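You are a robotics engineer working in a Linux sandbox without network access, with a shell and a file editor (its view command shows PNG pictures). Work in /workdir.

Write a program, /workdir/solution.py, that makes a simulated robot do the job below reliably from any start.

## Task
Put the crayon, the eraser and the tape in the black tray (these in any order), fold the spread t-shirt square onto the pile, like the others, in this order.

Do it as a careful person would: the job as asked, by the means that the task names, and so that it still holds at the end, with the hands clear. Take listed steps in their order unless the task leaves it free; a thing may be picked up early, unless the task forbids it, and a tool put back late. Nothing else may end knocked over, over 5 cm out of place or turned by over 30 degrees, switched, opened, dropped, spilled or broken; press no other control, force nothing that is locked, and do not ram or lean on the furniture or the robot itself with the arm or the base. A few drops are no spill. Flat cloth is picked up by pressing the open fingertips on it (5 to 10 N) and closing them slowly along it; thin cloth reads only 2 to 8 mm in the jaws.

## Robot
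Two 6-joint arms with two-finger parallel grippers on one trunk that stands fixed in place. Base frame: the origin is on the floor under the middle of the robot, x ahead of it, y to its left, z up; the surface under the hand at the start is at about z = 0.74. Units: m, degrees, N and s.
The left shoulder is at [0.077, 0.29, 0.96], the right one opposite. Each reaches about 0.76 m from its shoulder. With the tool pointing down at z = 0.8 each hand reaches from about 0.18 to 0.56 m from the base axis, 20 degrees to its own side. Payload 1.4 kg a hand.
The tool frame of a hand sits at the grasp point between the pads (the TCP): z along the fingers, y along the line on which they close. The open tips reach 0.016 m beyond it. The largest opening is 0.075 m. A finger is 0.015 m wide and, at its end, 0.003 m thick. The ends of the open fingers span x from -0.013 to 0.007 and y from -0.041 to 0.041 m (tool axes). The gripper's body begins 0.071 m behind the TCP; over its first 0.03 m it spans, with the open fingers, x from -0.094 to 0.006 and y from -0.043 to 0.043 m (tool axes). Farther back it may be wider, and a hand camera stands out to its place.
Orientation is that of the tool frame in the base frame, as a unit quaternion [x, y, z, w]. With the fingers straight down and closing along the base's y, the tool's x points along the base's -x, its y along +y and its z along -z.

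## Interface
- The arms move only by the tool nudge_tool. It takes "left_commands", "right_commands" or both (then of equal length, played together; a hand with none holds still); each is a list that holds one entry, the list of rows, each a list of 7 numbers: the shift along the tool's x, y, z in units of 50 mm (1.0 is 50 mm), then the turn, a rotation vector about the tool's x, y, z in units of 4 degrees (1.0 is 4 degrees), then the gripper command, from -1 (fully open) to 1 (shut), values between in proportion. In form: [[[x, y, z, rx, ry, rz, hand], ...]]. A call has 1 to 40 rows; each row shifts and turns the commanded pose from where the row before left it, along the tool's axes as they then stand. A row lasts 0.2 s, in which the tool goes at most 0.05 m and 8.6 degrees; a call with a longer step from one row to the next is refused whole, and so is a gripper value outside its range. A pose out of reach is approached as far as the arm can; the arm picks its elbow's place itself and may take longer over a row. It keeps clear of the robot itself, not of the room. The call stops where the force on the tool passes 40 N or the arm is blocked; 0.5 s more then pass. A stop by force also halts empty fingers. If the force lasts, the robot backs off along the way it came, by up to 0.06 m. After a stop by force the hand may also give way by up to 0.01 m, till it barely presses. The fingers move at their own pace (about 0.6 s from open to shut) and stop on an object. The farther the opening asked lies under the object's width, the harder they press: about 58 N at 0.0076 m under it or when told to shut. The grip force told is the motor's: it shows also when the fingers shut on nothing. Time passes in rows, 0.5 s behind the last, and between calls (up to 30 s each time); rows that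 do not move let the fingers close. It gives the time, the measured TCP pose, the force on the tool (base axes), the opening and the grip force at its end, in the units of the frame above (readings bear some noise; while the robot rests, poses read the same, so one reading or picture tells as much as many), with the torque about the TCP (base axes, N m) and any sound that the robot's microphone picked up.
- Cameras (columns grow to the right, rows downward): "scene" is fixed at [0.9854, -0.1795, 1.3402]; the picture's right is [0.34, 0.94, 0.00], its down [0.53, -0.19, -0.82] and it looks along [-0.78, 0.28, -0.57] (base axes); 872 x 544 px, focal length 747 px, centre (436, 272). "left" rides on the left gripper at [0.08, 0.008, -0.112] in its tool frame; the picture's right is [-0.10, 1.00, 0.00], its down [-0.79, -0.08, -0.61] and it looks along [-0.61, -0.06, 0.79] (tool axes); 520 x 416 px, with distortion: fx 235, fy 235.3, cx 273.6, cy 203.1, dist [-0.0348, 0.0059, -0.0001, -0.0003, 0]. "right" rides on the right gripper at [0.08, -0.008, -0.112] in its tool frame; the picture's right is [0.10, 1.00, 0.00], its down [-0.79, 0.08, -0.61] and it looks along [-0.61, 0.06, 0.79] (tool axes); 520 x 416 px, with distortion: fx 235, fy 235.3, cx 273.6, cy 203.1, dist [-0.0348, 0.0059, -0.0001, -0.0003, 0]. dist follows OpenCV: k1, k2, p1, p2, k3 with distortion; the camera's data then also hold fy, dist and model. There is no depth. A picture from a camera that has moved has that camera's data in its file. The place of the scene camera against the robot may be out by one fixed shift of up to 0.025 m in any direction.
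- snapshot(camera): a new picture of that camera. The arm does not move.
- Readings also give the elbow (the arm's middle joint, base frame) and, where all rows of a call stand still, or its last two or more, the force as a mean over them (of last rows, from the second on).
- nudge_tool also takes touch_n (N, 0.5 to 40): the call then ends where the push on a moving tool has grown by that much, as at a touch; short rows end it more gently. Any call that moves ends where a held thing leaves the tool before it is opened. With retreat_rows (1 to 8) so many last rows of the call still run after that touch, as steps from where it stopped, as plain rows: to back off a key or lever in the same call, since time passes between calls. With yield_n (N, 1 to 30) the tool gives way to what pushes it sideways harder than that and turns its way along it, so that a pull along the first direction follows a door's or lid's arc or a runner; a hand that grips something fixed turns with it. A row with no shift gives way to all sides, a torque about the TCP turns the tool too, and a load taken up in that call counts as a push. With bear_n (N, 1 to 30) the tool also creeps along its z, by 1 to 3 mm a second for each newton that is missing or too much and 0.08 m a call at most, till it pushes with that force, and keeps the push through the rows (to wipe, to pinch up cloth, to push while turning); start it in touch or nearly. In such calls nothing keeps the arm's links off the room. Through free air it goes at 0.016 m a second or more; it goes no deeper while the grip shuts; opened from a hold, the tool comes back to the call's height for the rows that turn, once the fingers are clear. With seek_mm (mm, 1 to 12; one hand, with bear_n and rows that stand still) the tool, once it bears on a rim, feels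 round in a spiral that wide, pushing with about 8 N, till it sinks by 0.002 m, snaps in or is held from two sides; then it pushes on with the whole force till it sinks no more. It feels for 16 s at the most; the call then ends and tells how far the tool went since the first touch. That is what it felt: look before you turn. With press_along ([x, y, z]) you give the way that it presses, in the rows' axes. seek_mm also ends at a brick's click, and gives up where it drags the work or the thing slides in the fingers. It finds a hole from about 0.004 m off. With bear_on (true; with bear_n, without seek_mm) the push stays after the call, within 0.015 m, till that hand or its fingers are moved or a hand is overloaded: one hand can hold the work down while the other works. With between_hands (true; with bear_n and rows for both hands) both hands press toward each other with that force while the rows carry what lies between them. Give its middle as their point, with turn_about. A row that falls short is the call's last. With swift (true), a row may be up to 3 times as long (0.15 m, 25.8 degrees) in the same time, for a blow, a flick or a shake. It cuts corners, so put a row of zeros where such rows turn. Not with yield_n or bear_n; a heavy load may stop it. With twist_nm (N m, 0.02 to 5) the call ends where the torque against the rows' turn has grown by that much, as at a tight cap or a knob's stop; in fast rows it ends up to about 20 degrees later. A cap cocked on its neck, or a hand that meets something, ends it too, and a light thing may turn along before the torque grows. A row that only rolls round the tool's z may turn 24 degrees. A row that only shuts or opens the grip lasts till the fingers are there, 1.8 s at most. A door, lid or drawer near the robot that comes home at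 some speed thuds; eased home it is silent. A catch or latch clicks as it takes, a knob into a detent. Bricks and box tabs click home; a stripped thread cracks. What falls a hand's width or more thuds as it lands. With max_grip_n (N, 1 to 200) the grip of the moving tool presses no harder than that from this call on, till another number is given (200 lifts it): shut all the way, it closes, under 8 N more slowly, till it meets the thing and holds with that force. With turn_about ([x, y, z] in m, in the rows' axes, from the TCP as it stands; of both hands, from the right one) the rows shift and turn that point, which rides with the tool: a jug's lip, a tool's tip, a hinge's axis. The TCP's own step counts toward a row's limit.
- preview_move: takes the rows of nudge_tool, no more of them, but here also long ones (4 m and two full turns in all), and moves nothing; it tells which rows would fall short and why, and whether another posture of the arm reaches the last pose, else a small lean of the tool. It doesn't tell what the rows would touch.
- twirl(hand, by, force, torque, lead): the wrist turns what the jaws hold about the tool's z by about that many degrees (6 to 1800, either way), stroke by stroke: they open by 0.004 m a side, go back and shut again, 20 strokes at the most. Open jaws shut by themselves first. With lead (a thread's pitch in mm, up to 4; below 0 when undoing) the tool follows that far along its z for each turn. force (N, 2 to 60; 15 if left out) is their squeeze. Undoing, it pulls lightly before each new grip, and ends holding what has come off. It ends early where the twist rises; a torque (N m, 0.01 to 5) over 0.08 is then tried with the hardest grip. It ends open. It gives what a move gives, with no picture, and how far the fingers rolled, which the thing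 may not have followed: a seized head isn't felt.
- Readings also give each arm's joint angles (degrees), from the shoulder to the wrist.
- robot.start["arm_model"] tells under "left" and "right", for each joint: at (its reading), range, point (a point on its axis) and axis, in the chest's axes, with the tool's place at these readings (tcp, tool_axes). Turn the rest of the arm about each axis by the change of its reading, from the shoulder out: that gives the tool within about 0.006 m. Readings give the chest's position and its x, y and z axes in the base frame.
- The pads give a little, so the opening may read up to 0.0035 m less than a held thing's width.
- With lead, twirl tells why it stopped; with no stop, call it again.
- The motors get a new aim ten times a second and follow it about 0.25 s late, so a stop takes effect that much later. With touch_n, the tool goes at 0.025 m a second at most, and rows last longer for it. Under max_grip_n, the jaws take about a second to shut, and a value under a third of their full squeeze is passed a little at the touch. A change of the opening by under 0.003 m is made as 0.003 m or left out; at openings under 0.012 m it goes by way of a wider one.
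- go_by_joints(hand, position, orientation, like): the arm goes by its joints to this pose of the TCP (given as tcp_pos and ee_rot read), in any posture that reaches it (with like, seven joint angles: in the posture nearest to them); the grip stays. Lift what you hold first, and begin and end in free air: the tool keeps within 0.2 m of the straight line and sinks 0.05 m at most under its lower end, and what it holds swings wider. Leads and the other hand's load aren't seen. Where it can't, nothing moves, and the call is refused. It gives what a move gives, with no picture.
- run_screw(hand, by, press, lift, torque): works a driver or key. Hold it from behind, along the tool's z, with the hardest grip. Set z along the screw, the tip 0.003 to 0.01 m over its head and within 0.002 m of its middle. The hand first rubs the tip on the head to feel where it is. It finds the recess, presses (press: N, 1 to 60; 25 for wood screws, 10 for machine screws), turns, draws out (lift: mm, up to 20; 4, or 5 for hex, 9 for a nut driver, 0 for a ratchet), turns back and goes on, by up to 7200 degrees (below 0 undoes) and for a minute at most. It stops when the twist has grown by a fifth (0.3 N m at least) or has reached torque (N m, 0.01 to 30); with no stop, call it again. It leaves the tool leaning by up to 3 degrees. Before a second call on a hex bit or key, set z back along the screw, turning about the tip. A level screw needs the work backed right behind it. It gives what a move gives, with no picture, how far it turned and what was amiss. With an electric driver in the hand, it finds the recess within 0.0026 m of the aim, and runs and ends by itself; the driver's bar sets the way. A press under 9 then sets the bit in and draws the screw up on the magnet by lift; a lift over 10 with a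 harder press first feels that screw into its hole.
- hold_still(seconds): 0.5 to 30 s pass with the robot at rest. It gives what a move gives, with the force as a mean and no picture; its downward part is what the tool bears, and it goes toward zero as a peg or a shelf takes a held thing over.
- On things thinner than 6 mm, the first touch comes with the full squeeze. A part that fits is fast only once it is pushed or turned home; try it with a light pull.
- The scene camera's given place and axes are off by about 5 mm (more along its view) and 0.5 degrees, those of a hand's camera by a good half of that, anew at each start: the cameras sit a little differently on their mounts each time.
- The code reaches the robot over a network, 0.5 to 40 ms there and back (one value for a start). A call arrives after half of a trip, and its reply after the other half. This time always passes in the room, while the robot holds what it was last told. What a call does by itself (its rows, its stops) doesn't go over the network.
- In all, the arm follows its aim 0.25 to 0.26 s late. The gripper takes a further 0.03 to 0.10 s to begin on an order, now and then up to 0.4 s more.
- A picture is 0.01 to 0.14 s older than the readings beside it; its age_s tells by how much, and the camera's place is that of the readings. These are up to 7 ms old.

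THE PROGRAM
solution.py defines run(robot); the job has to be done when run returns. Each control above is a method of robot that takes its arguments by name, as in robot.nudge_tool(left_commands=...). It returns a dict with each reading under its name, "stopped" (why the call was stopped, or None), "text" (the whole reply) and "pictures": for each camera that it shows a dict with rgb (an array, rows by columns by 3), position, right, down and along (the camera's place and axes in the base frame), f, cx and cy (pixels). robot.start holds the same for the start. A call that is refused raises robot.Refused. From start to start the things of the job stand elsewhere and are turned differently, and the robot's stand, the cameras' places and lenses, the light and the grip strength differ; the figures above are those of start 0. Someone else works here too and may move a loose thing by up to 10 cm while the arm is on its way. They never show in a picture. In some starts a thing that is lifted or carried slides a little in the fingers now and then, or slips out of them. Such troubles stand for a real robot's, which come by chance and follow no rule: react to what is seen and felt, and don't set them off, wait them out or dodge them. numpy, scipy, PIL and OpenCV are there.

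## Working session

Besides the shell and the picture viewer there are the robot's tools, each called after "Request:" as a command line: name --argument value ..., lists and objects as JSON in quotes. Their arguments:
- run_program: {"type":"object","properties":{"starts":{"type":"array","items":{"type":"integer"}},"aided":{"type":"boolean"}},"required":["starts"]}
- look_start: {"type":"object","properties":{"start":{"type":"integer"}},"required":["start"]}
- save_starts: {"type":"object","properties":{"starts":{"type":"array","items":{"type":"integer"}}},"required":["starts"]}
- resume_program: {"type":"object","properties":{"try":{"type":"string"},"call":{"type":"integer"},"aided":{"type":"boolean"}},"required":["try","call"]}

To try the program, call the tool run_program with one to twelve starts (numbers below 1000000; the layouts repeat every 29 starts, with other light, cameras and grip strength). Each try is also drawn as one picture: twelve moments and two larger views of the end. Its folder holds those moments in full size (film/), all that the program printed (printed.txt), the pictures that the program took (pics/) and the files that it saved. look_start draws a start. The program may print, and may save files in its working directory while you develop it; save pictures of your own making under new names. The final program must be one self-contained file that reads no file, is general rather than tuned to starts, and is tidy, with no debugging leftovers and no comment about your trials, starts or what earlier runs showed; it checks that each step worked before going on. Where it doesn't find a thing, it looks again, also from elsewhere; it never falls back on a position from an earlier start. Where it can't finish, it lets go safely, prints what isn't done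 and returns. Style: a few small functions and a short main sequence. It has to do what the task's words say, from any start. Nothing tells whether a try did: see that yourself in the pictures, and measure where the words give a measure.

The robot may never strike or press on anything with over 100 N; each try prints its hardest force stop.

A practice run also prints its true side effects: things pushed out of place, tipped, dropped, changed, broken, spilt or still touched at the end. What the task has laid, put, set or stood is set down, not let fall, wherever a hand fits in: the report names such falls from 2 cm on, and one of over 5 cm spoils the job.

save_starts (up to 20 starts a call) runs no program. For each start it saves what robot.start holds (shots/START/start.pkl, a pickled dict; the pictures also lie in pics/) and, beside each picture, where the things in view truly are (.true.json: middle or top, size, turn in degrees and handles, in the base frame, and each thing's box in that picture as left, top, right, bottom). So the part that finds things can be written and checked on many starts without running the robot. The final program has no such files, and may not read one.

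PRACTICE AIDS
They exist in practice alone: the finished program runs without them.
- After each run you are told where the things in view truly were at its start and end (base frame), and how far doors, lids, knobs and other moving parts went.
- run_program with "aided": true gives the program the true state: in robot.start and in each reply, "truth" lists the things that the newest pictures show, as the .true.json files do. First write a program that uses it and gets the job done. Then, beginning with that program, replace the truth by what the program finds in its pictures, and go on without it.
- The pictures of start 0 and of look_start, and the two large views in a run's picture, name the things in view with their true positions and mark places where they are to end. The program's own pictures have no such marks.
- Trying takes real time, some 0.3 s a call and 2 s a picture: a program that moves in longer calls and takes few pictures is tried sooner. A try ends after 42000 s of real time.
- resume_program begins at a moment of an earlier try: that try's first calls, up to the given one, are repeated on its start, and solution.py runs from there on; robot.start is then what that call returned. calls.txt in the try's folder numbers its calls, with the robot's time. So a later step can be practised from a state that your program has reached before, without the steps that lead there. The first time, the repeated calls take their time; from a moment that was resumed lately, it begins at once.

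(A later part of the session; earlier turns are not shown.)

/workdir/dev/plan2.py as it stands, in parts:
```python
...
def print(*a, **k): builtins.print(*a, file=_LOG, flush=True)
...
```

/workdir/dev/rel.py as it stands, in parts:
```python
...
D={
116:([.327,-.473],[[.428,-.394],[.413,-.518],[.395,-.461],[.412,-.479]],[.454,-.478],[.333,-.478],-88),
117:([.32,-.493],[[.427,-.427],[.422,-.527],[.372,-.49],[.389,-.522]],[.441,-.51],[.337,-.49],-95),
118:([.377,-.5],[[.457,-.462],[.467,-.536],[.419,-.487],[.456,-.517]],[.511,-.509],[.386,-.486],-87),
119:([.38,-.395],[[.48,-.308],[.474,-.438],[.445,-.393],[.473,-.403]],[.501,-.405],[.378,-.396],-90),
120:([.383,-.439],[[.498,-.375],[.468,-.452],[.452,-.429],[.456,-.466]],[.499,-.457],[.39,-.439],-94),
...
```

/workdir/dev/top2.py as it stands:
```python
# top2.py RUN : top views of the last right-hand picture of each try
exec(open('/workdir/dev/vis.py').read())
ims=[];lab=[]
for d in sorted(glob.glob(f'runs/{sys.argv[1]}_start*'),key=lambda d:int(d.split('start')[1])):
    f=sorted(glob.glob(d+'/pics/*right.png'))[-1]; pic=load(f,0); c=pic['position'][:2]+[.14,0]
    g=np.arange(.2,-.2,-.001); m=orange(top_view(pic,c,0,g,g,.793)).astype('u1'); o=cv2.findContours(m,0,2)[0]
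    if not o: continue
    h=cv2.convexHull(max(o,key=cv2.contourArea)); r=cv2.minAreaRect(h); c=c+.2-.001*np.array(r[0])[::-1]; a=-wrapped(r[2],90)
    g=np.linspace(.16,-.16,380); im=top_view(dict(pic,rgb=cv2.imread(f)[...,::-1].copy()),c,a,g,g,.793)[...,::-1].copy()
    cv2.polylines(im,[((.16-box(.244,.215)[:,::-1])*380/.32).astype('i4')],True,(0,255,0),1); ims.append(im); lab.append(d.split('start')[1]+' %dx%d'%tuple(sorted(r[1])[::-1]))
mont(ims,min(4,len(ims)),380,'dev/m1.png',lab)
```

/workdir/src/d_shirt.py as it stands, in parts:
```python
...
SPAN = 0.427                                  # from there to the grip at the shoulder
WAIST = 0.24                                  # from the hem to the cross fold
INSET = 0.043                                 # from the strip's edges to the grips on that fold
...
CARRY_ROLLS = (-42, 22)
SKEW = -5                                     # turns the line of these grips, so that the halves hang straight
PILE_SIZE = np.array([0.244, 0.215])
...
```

Request:
run_program --starts '[228,229,230,231,232,233,234,235,236,237,238,239]'

```text
start 228: the program ran to its end; ended at 233 s after 171 calls; force stops 0; side effects: none; picture: runs/039_start228/film.png
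truly, at the start (base frame, m): crayon middle [0.266, 0.076, 0.748], turned -107.0 degrees; black tray top [0.563, 0.236, 0.744], turned -126.0 degrees; eraser middle [0.378, 0.114, 0.748], turned -147.0 degrees; tape middle [0.484, 0.086, 0.749], turned -121.0 degrees; orange t-shirt middle [0.504, -0.17, 0.742], its own corners (two of the hem, then the upper outer ends) [[0.244, 0.012, 0.742], [0.244, -0.352, 0.743], [0.631, -0.445, 0.743], [0.631, 0.104, 0.743]], the middle of its top edge [0.728, -0.17, 0.742], 100% lying open; tray middle [0.563, 0.236, 0.754], turned -126.0 degrees
truly, at the end (base frame, m): crayon middle [0.575, 0.199, 0.752], turned -35.0 degrees; black tray top [0.564, 0.236, 0.744], turned -126.0 degrees; eraser middle [0.606, 0.228, 0.752], turned 147.0 degrees; tape middle [0.542, 0.262, 0.753], turned -130.0 degrees; orange t-shirt middle [0.371, -0.459, 0.797], its own corners (two of the hem, then the upper outer ends) [[0.488, -0.421, 0.788], [0.45, -0.476, 0.79], [0.414, -0.448, 0.787], [0.423, -0.522, 0.806]], the middle of its top edge [0.49, -0.471, 0.783], 26% lying open; folded orange t-shirt middle [0.4, -0.466, 0.771], turned -91.0 degrees; folded orange t-shirt middle [0.397, -0.468, 0.75], turned -93.0 degrees; tray middle [0.564, 0.236, 0.754], turned -126.0 degrees

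start 229: the program ran to its end; ended at 225 s after 169 calls; force stops 0; side effects: none; picture: runs/039_start229/film.png
truly, at the start (base frame, m): crayon middle [0.276, 0.189, 0.748], turned -170.0 degrees; black tray top [0.524, 0.296, 0.744], turned -79.0 degrees; eraser middle [0.374, 0.216, 0.748], turned -118.0 degrees; tape middle [0.435, 0.174, 0.749], turned -85.0 degrees; orange t-shirt middle [0.454, -0.07, 0.742], its own corners (two of the hem, then the upper outer ends) [[0.194, 0.112, 0.742], [0.194, -0.252, 0.743], [0.581, -0.345, 0.743], [0.581, 0.204, 0.743]], the middle of its top edge [0.678, -0.07, 0.742], 100% lying open; tray middle [0.524, 0.296, 0.754], turned -79.0 degrees; folded orange t-shirt middle [0.332, -0.386, 0.771], turned -89.0 degrees; folded orange t-shirt middle [0.329, -0.383, 0.75], turned -91.0 degrees
truly, at the end (base frame, m): crayon middle [0.556, 0.283, 0.752], turned -168.0 degrees; black tray top [0.524, 0.296, 0.744], turned -79.0 degrees; eraser middle [0.557, 0.322, 0.752], turned -169.0 degrees; tape middle [0.488, 0.296, 0.753], turned -60.0 degrees; orange t-shirt middle [0.329, -0.384, 0.798], its own corners (two of the hem, then the upper outer ends) [[0.441, -0.309, 0.788], [0.402, -0.428, 0.79], [0.372, -0.385, 0.796], [0.409, -0.403, 0.783]], the middle of its top edge [0.456, -0.405, 0.778], 28% lying open; folded orange t-shirt middle [0.331, -0.39, 0.771], turned -91.0 degrees; folded orange t-shirt middle [0.329, -0.393, 0.75], turned -92.0 degrees; tray middle [0.524, 0.296, 0.754], turned -79.0 degrees

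start 230: the program ran to its end; ended at 233 s after 176 calls; force stops 0; side effects: none; picture: runs/039_start230/film.png
truly, at the start (base frame, m): crayon middle [0.347, 0.144, 0.748], turned -102.0 degrees; black tray top [0.535, 0.288, 0.744], turned -81.0 degrees; eraser middle [0.394, 0.224, 0.748], turned 31.0 degrees; tape middle [0.496, 0.16, 0.749], turned -72.0 degrees; orange t-shirt middle [0.554, -0.12, 0.742], its own corners (two of the hem, then the upper outer ends) [[0.294, 0.062, 0.742], [0.294, -0.302, 0.743], [0.681, -0.394, 0.743], [0.681, 0.154, 0.743]], the middle of its top edge [0.778, -0.12, 0.742], 100% lying open; tray middle [0.535, 0.288, 0.754], turned -81.0 degrees; folded orange t-shirt middle [0.433, -0.436, 0.771], turned -89.0 degrees; folded orange t-shirt middle [0.43, -0.432, 0.75], turned -91.0 degrees
truly, at the end (base frame, m): crayon middle [0.57, 0.272, 0.752], turned 12.0 degrees; black tray top [0.535, 0.288, 0.744], turned -81.0 degrees; eraser middle [0.57, 0.312, 0.752], turned 10.0 degrees; tape middle [0.499, 0.286, 0.753], turned -42.0 degrees; orange t-shirt middle [0.422, -0.428, 0.798], its own corners (two of the hem, then the upper outer ends) [[0.526, -0.344, 0.788], [0.52, -0.48, 0.787], [0.479, -0.413, 0.793], [0.509, -0.439, 0.797]], the middle of its top edge [0.532, -0.442, 0.783], 26% lying open; folded orange t-shirt middle [0.432, -0.433, 0.771], turned -90.0 degrees; folded orange t-shirt middle [0.43, -0.434, 0.75], turned -91.0 degrees; tray middle [0.535, 0.288, 0.754], turned -81.0 degrees

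start 231: the program ran to its end; ended at 228 s after 167 calls; force stops 0; side effects: none; picture: runs/039_start231/film.png
truly, at the start (base frame, m): crayon middle [0.349, 0.055, 0.748], turned -115.0 degrees; black tray top [0.608, 0.173, 0.744], turned -91.0 degrees; eraser middle [0.465, 0.046, 0.748], turned -84.0 degrees; tape middle [0.533, 0.052, 0.749], turned -93.0 degrees; orange t-shirt middle [0.504, -0.22, 0.742], its own corners (two of the hem, then the upper outer ends) [[0.244, -0.038, 0.742], [0.244, -0.402, 0.743], [0.631, -0.495, 0.743], [0.631, 0.054, 0.743]], the middle of its top edge [0.728, -0.22, 0.742], 100% lying open; tray middle [0.608, 0.173, 0.754], turned -91.0 degrees
truly, at the end (base frame, m): crayon middle [0.635, 0.145, 0.752], turned 0.0 degrees; black tray top [0.61, 0.173, 0.744], turned -91.0 degrees; eraser middle [0.646, 0.188, 0.752], turned 0.0 degrees; tape middle [0.573, 0.176, 0.753], turned -64.0 degrees; orange t-shirt middle [0.369, -0.524, 0.798], its own corners (two of the hem, then the upper outer ends) [[0.476, -0.496, 0.787], [0.475, -0.59, 0.79], [0.401, -0.498, 0.789], [0.43, -0.579, 0.812]], the middle of its top edge [0.491, -0.54, 0.783], 25% lying open; folded orange t-shirt middle [0.403, -0.522, 0.771], turned -92.0 degrees; folded orange t-shirt middle [0.4, -0.526, 0.75], turned -93.0 degrees; tray middle [0.61, 0.173, 0.754], turned -91.0 degrees

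start 232: the program ran to its end; ended at 231 s after 166 calls; force stops 0; side effects: none; picture: runs/039_start232/film.png
truly, at the start (base frame, m): crayon middle [0.361, 0.169, 0.748], turned -68.0 degrees; black tray top [0.516, 0.203, 0.744], turned -91.0 degrees; eraser middle [0.325, 0.063, 0.748], turned -96.0 degrees; tape middle [0.437, 0.051, 0.749], turned -114.0 degrees; orange t-shirt middle [0.454, -0.17, 0.742], its own corners (two of the hem, then the upper outer ends) [[0.194, 0.012, 0.742], [0.194, -0.352, 0.743], [0.581, -0.445, 0.743], [0.581, 0.104, 0.743]], the middle of its top edge [0.678, -0.17, 0.742], 100% lying open; tray middle [0.516, 0.203, 0.754], turned -91.0 degrees; folded orange t-shirt middle [0.332, -0.486, 0.771], turned -89.0 degrees; folded orange t-shirt middle [0.329, -0.483, 0.75], turned -91.0 degrees
truly, at the end (base frame, m): crayon middle [0.546, 0.178, 0.752], turned 0.0 degrees; black tray top [0.516, 0.203, 0.744], turned -91.0 degrees; eraser middle [0.551, 0.214, 0.752], turned 1.0 degrees; tape middle [0.484, 0.205, 0.753], turned -56.0 degrees; orange t-shirt middle [0.317, -0.463, 0.797], its own corners (two of the hem, then the upper outer ends) [[0.395, -0.445, 0.793], [0.408, -0.492, 0.791], [0.365, -0.436, 0.806], [0.4, -0.496, 0.797]], the middle of its top edge [0.442, -0.467, 0.783], 28% lying open; folded orange t-shirt middle [0.334, -0.483, 0.771], turned -89.0 degrees; folded orange t-shirt middle [0.337, -0.478, 0.75], turned -90.0 degrees; tray middle [0.516, 0.203, 0.754], turned -91.0 degrees

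start 233: the program ran to its end; ended at 258 s after 198 calls; force stops 0; side effects: none; picture: runs/039_start233/film.png
truly, at the start (base frame, m): crayon middle [0.198, 0.061, 0.748], turned -98.0 degrees; black tray top [0.484, 0.238, 0.744], turned -89.0 degrees; eraser middle [0.331, 0.209, 0.748], turned 115.0 degrees; tape middle [0.434, 0.126, 0.749], turned -74.0 degrees; orange t-shirt middle [0.454, -0.17, 0.742], its own corners (two of the hem, then the upper outer ends) [[0.194, 0.012, 0.742], [0.194, -0.352, 0.743], [0.581, -0.445, 0.743], [0.581, 0.104, 0.743]], the middle of its top edge [0.678, -0.17, 0.742], 100% lying open; tray middle [0.484, 0.238, 0.754], turned -89.0 degrees; folded orange t-shirt middle [0.332, -0.486, 0.771], turned -89.0 degrees; folded orange t-shirt middle [0.329, -0.483, 0.75], turned -91.0 degrees
truly, at the end (base frame, m): crayon middle [0.51, 0.215, 0.752], turned 1.0 degrees; black tray top [0.484, 0.239, 0.744], turned -89.0 degrees; eraser middle [0.521, 0.253, 0.752], turned -177.0 degrees; tape middle [0.449, 0.25, 0.753], turned -41.0 degrees; orange t-shirt middle [0.315, -0.488, 0.798], its own corners (two of the hem, then the upper outer ends) [[0.447, -0.409, 0.794], [0.391, -0.554, 0.79], [0.369, -0.499, 0.792], [0.368, -0.522, 0.811]], the middle of its top edge [0.434, -0.492, 0.783], 27% lying open; folded orange t-shirt middle [0.337, -0.489, 0.771], turned -95.0 degrees; folded orange t-shirt middle [0.333, -0.495, 0.75], turned -96.0 degrees; tray middle [0.484, 0.239, 0.754], turned -89.0 degrees

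start 234: the program ran to its end; ended at 250 s after 186 calls; force stops 0; side effects: none; picture: runs/039_start234/film.png
truly, at the start (base frame, m): crayon middle [0.396, 0.247, 0.748], turned -67.0 degrees; black tray top [0.622, 0.237, 0.744], turned -59.0 degrees; eraser middle [0.427, 0.073, 0.748], turned -82.0 degrees; tape middle [0.501, 0.1, 0.749], turned -68.0 degrees; orange t-shirt middle [0.504, -0.17, 0.742], its own corners (two of the hem, then the upper outer ends) [[0.244, 0.012, 0.742], [0.244, -0.352, 0.743], [0.631, -0.444, 0.743], [0.631, 0.104, 0.743]], the middle of its top edge [0.728, -0.17, 0.742], 100% lying open; tray middle [0.622, 0.237, 0.754], turned -59.0 degrees; folded orange t-shirt middle [0.383, -0.486, 0.771], turned -89.0 degrees; folded orange t-shirt middle [0.38, -0.482, 0.75], turned -91.0 degrees
truly, at the end (base frame, m): crayon middle [0.661, 0.233, 0.752], turned 30.0 degrees; black tray top [0.623, 0.237, 0.744], turned -59.0 degrees; eraser middle [0.649, 0.277, 0.752], turned 33.0 degrees; tape middle [0.589, 0.228, 0.753], turned -12.0 degrees; orange t-shirt middle [0.359, -0.49, 0.799], its own corners (two of the hem, then the upper outer ends) [[0.475, -0.444, 0.789], [0.464, -0.539, 0.789], [0.399, -0.496, 0.794], [0.416, -0.533, 0.814]], the middle of its top edge [0.479, -0.485, 0.784], 26% lying open; folded orange t-shirt middle [0.383, -0.48, 0.771], turned -87.0 degrees; folded orange t-shirt middle [0.385, -0.479, 0.75], turned -89.0 degrees; tray middle [0.623, 0.237, 0.754], turned -59.0 degrees

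start 235: the program ran to its end; ended at 259 s after 197 calls; force stops 0; side effects: none; picture: runs/039_start235/film.png
truly, at the start (base frame, m): crayon middle [0.444, 0.253, 0.748], turned -62.0 degrees; black tray top [0.601, 0.337, 0.744], turned -87.0 degrees; eraser middle [0.284, 0.27, 0.748], turned -165.0 degrees; tape middle [0.521, 0.226, 0.749], turned -116.0 degrees; orange t-shirt middle [0.504, -0.07, 0.742], its own corners (two of the hem, then the upper outer ends) [[0.244, 0.112, 0.742], [0.244, -0.252, 0.743], [0.631, -0.345, 0.743], [0.631, 0.204, 0.743]], the middle of its top edge [0.728, -0.07, 0.742], 100% lying open; tray middle [0.601, 0.337, 0.754], turned -87.0 degrees; folded orange t-shirt middle [0.382, -0.386, 0.771], turned -89.0 degrees; folded orange t-shirt middle [0.379, -0.383, 0.75], turned -91.0 degrees
truly, at the end (base frame, m): crayon middle [0.635, 0.317, 0.752], turned 6.0 degrees; black tray top [0.604, 0.338, 0.744], turned -87.0 degrees; eraser middle [0.64, 0.356, 0.752], turned -170.0 degrees; tape middle [0.568, 0.338, 0.753], turned -95.0 degrees; orange t-shirt middle [0.371, -0.402, 0.797], its own corners (two of the hem, then the upper outer ends) [[0.482, -0.347, 0.783], [0.475, -0.432, 0.79], [0.41, -0.403, 0.787], [0.463, -0.417, 0.799]], the middle of its top edge [0.49, -0.429, 0.783], 27% lying open; folded orange t-shirt middle [0.38, -0.396, 0.771], turned -90.0 degrees; folded orange t-shirt middle [0.378, -0.397, 0.75], turned -91.0 degrees; tray middle [0.604, 0.338, 0.754], turned -87.0 degrees

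start 236: the program ran to its end; ended at 223 s after 160 calls; force stops 0; side effects: none; picture: runs/039_start236/film.png
truly, at the start (base frame, m): crayon middle [0.344, 0.127, 0.748], turned -107.0 degrees; black tray top [0.508, 0.267, 0.744], turned -81.0 degrees; eraser middle [0.313, 0.224, 0.748], turned 27.0 degrees; tape middle [0.453, 0.153, 0.749], turned -86.0 degrees; orange t-shirt middle [0.504, -0.12, 0.742], its own corners (two of the hem, then the upper outer ends) [[0.244, 0.062, 0.742], [0.244, -0.302, 0.743], [0.631, -0.395, 0.743], [0.631, 0.154, 0.743]], the middle of its top edge [0.728, -0.12, 0.742], 100% lying open; tray middle [0.508, 0.267, 0.754], turned -81.0 degrees; folded orange t-shirt middle [0.382, -0.436, 0.771], turned -89.0 degrees; folded orange t-shirt middle [0.379, -0.433, 0.75], turned -91.0 degrees
truly, at the end (base frame, m): crayon middle [0.54, 0.251, 0.752], turned 10.0 degrees; black tray top [0.508, 0.267, 0.744], turned -81.0 degrees; eraser middle [0.545, 0.293, 0.752], turned 10.0 degrees; tape middle [0.474, 0.27, 0.753], turned -61.0 degrees; orange t-shirt middle [0.375, -0.432, 0.799], its own corners (two of the hem, then the upper outer ends) [[0.498, -0.408, 0.791], [0.464, -0.488, 0.791], [0.426, -0.417, 0.789], [0.431, -0.482, 0.809]], the middle of its top edge [0.486, -0.445, 0.785], 26% lying open; folded orange t-shirt middle [0.393, -0.435, 0.771], turned -94.0 degrees; folded orange t-shirt middle [0.388, -0.44, 0.75], turned -95.0 degrees; tray middle [0.508, 0.267, 0.754], turned -81.0 degrees

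start 237: the program ran to its end; ended at 240 s after 179 calls; force stops 0; side effects: none; picture: runs/039_start237/film.png
truly, at the start (base frame, m): crayon middle [0.286, 0.127, 0.748], turned -77.0 degrees; black tray top [0.565, 0.278, 0.744], turned -98.0 degrees; eraser middle [0.41, 0.098, 0.748], turned -123.0 degrees; tape middle [0.332, 0.237, 0.749], turned -99.0 degrees; orange t-shirt middle [0.504, -0.12, 0.742], its own corners (two of the hem, then the upper outer ends) [[0.244, 0.062, 0.742], [0.244, -0.302, 0.743], [0.631, -0.395, 0.743], [0.631, 0.154, 0.743]], the middle of its top edge [0.728, -0.12, 0.742], 100% lying open; tray middle [0.565, 0.278, 0.754], turned -98.0 degrees; folded orange t-shirt middle [0.382, -0.436, 0.771], turned -89.0 degrees; folded orange t-shirt middle [0.379, -0.433, 0.75], turned -91.0 degrees
truly, at the end (base frame, m): crayon middle [0.591, 0.256, 0.752], turned -7.0 degrees; black tray top [0.566, 0.278, 0.744], turned -98.0 degrees; eraser middle [0.606, 0.289, 0.752], turned 175.0 degrees; tape middle [0.531, 0.289, 0.753], turned -80.0 degrees; orange t-shirt middle [0.377, -0.446, 0.799], its own corners (two of the hem, then the upper outer ends) [[0.477, -0.42, 0.788], [0.46, -0.489, 0.789], [0.418, -0.45, 0.797], [0.448, -0.496, 0.806]], the middle of its top edge [0.502, -0.449, 0.783], 26% lying open; folded orange t-shirt middle [0.389, -0.442, 0.771], turned -94.0 degrees; folded orange t-shirt middle [0.383, -0.446, 0.75], turned -94.0 degrees; tray middle [0.566, 0.278, 0.754], turned -98.0 degrees

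start 238: the program ran to its end; ended at 236 s after 166 calls; force stops 0; side effects: none; picture: runs/039_start238/film.png
truly, at the start (base frame, m): crayon middle [0.307, 0.223, 0.748], turned -25.0 degrees; black tray top [0.545, 0.253, 0.744], turned -60.0 degrees; eraser middle [0.306, 0.106, 0.748], turned -91.0 degrees; tape middle [0.43, 0.089, 0.749], turned -108.0 degrees; orange t-shirt middle [0.454, -0.17, 0.742], its own corners (two of the hem, then the upper outer ends) [[0.194, 0.012, 0.742], [0.194, -0.352, 0.743], [0.581, -0.444, 0.743], [0.581, 0.104, 0.743]], the middle of its top edge [0.678, -0.17, 0.742], 100% lying open; tray middle [0.545, 0.253, 0.754], turned -60.0 degrees; folded orange t-shirt middle [0.333, -0.486, 0.771], turned -89.0 degrees; folded orange t-shirt middle [0.33, -0.482, 0.75], turned -91.0 degrees
truly, at the end (base frame, m): crayon middle [0.584, 0.248, 0.752], turned 31.0 degrees; black tray top [0.547, 0.251, 0.744], turned -60.0 degrees; eraser middle [0.569, 0.286, 0.752], turned 32.0 degrees; tape middle [0.515, 0.238, 0.753], turned -49.0 degrees; orange t-shirt middle [0.324, -0.468, 0.797], its own corners (two of the hem, then the upper outer ends) [[0.425, -0.392, 0.783], [0.406, -0.519, 0.786], [0.362, -0.453, 0.789], [0.38, -0.526, 0.813]], the middle of its top edge [0.447, -0.491, 0.783], 27% lying open; folded orange t-shirt middle [0.339, -0.48, 0.771], turned -91.0 degrees; folded orange t-shirt middle [0.336, -0.482, 0.75], turned -93.0 degrees; tray middle [0.547, 0.251, 0.754], turned -60.0 degrees

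start 239: the program ran to its end; ended at 226 s after 166 calls; force stops 0; side effects: none; picture: runs/039_start239/film.png
truly, at the start (base frame, m): crayon middle [0.289, 0.051, 0.748], turned -62.0 degrees; black tray top [0.44, 0.189, 0.744], turned -76.0 degrees; eraser middle [0.3, 0.157, 0.748], turned -176.0 degrees; tape middle [0.41, 0.003, 0.749], turned -97.0 degrees; orange t-shirt middle [0.454, -0.22, 0.742], its own corners (two of the hem, then the upper outer ends) [[0.194, -0.038, 0.742], [0.194, -0.402, 0.743], [0.581, -0.495, 0.743], [0.581, 0.054, 0.743]], the middle of its top edge [0.678, -0.22, 0.742], 100% lying open; tray middle [0.44, 0.189, 0.754], turned -76.0 degrees; folded orange t-shirt middle [0.332, -0.536, 0.771], turned -89.0 degrees; folded orange t-shirt middle [0.329, -0.533, 0.75], turned -91.0 degrees
truly, at the end (base frame, m): crayon middle [0.48, 0.164, 0.752], turned 14.0 degrees; black tray top [0.44, 0.189, 0.744], turned -76.0 degrees; eraser middle [0.478, 0.205, 0.752], turned -166.0 degrees; tape middle [0.405, 0.177, 0.753], turned -32.0 degrees; orange t-shirt middle [0.307, -0.543, 0.797], its own corners (two of the hem, then the upper outer ends) [[0.416, -0.473, 0.783], [0.386, -0.607, 0.786], [0.352, -0.562, 0.79], [0.384, -0.587, 0.794]], the middle of its top edge [0.429, -0.582, 0.779], 28% lying open; folded orange t-shirt middle [0.311, -0.542, 0.771], turned -101.0 degrees; folded orange t-shirt middle [0.307, -0.551, 0.75], turned -100.0 degrees; tray middle [0.44, 0.189, 0.754], turned -76.0 degrees
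```

```bash
cd /workdir; cat runs/039_start*/printed.txt; python3 dev/top2.py 039; cat >> dev/more.py <<'E'
D.update({
228:([.371,-.459],[[.488,-.421],[.45,-.476],[.414,-.448],[.423,-.522]],[.49,-.471],[.4,-.466],-91),
229:([.329,-.384],[[.441,-.309],[.402,-.428],[.372,-.385],[.409,-.403]],[.456,-.405],[.331,-.39],-91),
230:([.422,-.428],[[.526,-.344],[.52,-.48],[.479,-.413],[.509,-.439]],[.532,-.442],[.432,-.433],-90),
231:([.369,-.524],[[.476,-.496],[.475,-.59],[.401,-.498],[.43,-.579]],[.491,-.54],[.403,-.522],-92),
232:([.317,-.463],[[.395,-.445],[.408,-.492],[.365,-.436],[.4,-.496]],[.442,-.467],[.334,-.483],-89),
233:([.315,-.488],[[.447,-.409],[.391,-.554],[.369,-.499],[.368,-.522]],[.434,-.492],[.337,-.489],-95),
234:([.359,-.49],[[.475,-.444],[.464,-.539],[.399,-.496],[.416,-.533]],[.479,-.485],[.383,-.48],-87),
235:([.371,-.402],[[.482,-.347],[.475,-.432],[.41,-.403],[.463,-.417]],[.49,-.429],[.38,-.396],-90),
236:([.375,-.432],[[.498,-.408],[.464,-.488],[.426,-.417],[.431,-.482]],[.486,-.445],[.393,-.435],-94),
237:([.377,-.446],[[.477,-.42],[.46,-.489],[.418,-.45],[.448,-.496]],[.502,-.449],[.389,-.442],-94),
238:([.324,-.468],[[.425,-.392],[.406,-.519],[.362,-.453],[.38,-.526]],[.447,-.491],[.339,-.48],-91),
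239:([.307,-.543],[[.416,-.473],[.386,-.607],[.352,-.562],[.384,-.587]],[.429,-.582],[.311,-.542],-101),
})
E
python3 dev/rel.py "[(228,239)]"
```

```text
228 pile x 0.400 yaw  -1 mid [-29   6] neck [90 -3] own [[87, 47], [50, -9], [14, 18], [24, -56]]
229 pile x 0.331 yaw  -1 mid [-2  6] neck [125 -13] own [[109, 83], [72, -37], [41, 6], [78, -12]]
230 pile x 0.432 yaw   0 mid [-10   5] neck [100  -9] own [[94, 89], [88, -47], [47, 20], [77, -6]]
231 pile x 0.403 yaw  -2 mid [-34  -3] neck [ 89 -15] own [[72, 29], [74, -65], [-3, 24], [29, -56]]
232 pile x 0.334 yaw   1 mid [-17  20] neck [108  14] own [[62, 37], [74, -10], [32, 46], [66, -14]]
233 pile x 0.337 yaw  -5 mid [-22  -1] neck [97  5] own [[103, 89], [59, -60], [33, -7], [34, -30]]
234 pile x 0.383 yaw   3 mid [-24  -9] neck [ 96 -10] own [[94, 31], [78, -63], [15, -17], [30, -55]]
235 pile x 0.380 yaw   0 mid [-9 -6] neck [110 -33] own [[102, 49], [95, -36], [30, -7], [83, -21]]
236 pile x 0.393 yaw  -4 mid [-18   2] neck [93 -3] own [[103, 34], [75, -48], [32, 20], [41, -44]]
237 pile x 0.389 yaw  -4 mid [-12  -5] neck [113   1] own [[86, 28], [74, -42], [29, -6], [63, -50]]
238 pile x 0.339 yaw  -1 mid [-15  12] neck [108  -9] own [[84, 89], [68, -38], [23, 27], [42, -45]]
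239 pile x 0.311 yaw -11 mid [-4 -2] neck [123 -17] own [[90, 88], [86, -49], [44, -12], [80, -30]]
mean [-16.   2. 104.  -8.  90.  58.  74. -42.  28.   9.  54. -35.] 
sd   [ 9.  8. 12. 11. 13. 26. 12. 17. 14. 18. 22. 18.]
```

View /workdir/dev/m1.png

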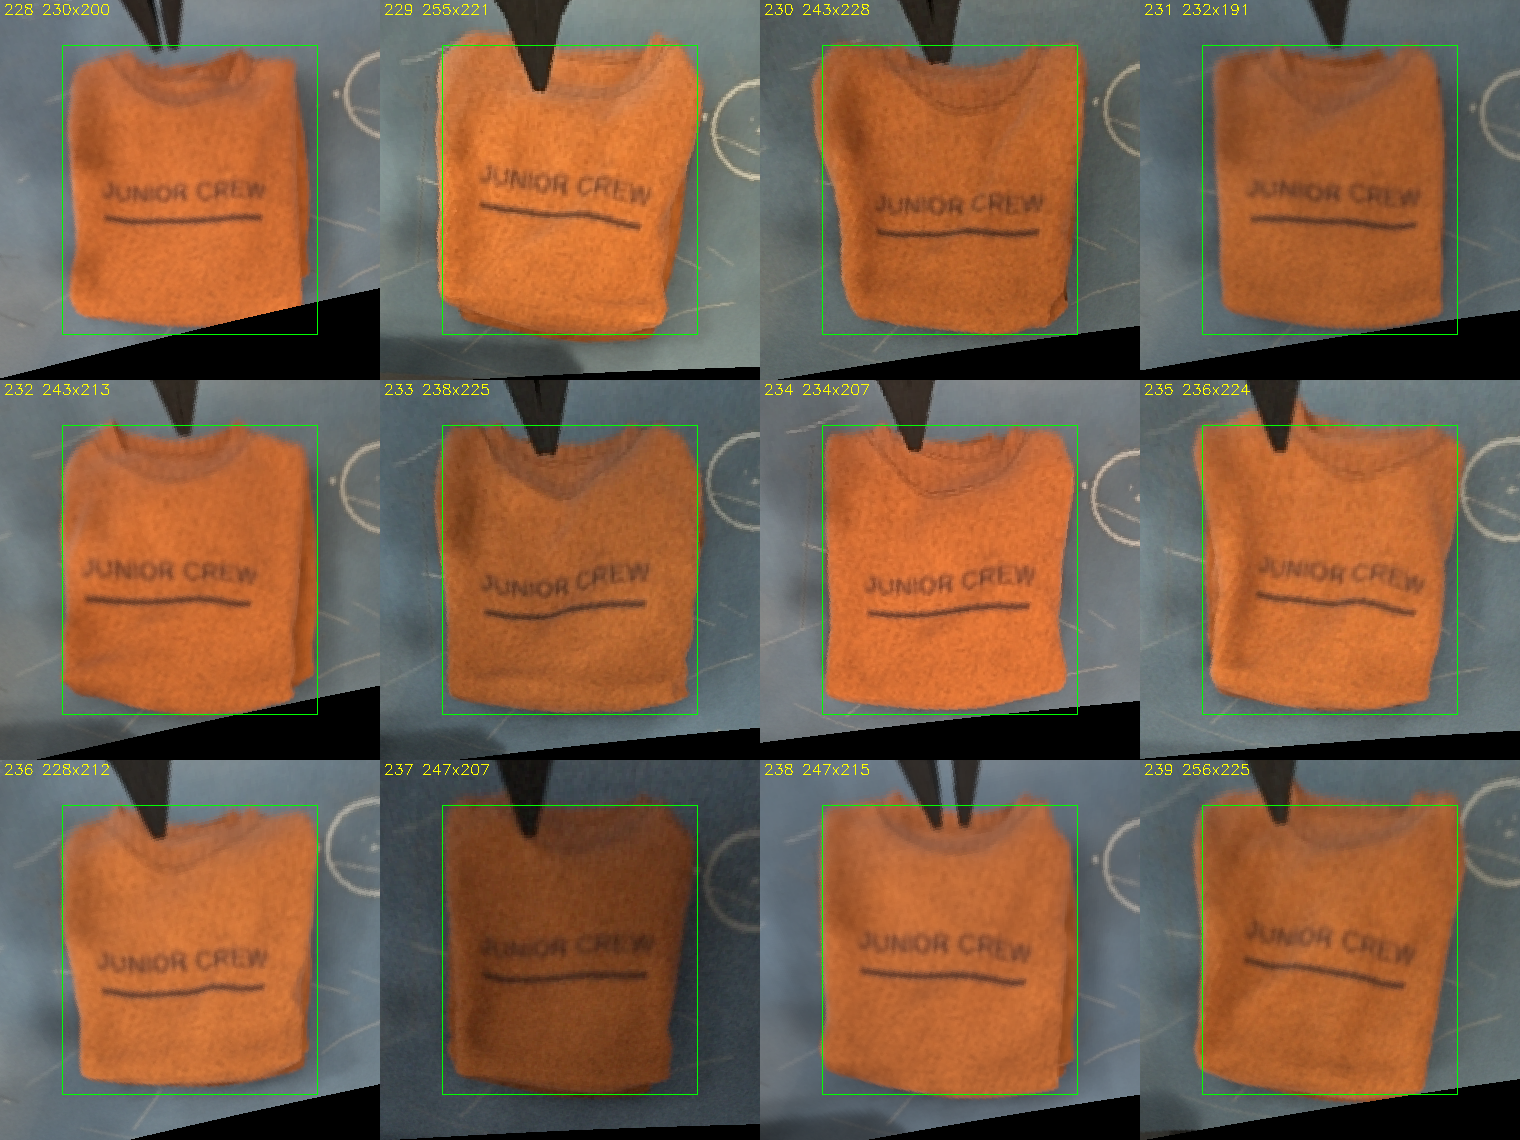

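```bash
cd /workdir && python3 - <<'E'
import sys,numpy as np
sys.argv=['','[]']; exec(open('dev/rel.py').read())
R=[]
for s,(m,o,n,p,y) in D.items():
    a=np.radians(y+90); M=np.array([[np.cos(a),-np.sin(a)],[np.sin(a),np.cos(a)]]); r=lambda q:((np.array(q)-p)@M*1000)
    R.append([r(n)[1],r(o)[:2,1].mean(),r(m)[1]])
R=np.array(R); print(len(R),'neck y, hem y, mid y',R.mean(0).round(1),R.std(0).round(1))
E
sed -i 's/^WAIST = 0.24  /WAIST = 0.238 /; s/^SKEW = -5 /SKEW = -6 /' src/d_shirt.py; dev/final.sh; diff dev/final_039.py solution.py; cp solution.py dev/final_040.py
```

```text
59 neck y, hem y, mid y [-4.4  4.7  0.6] [11.1 16.3  6.3]
822 lines; long: []
571c571
< WAIST = 0.24                                  # from the hem to the cross fold
---
> WAIST = 0.238                                 # from the hem to the cross fold
575c575
< SKEW = -5                                     # turns the line of these grips, so that the halves hang straight
---
> SKEW = -6                                     # turns the line of these grips, so that the halves hang straight
```

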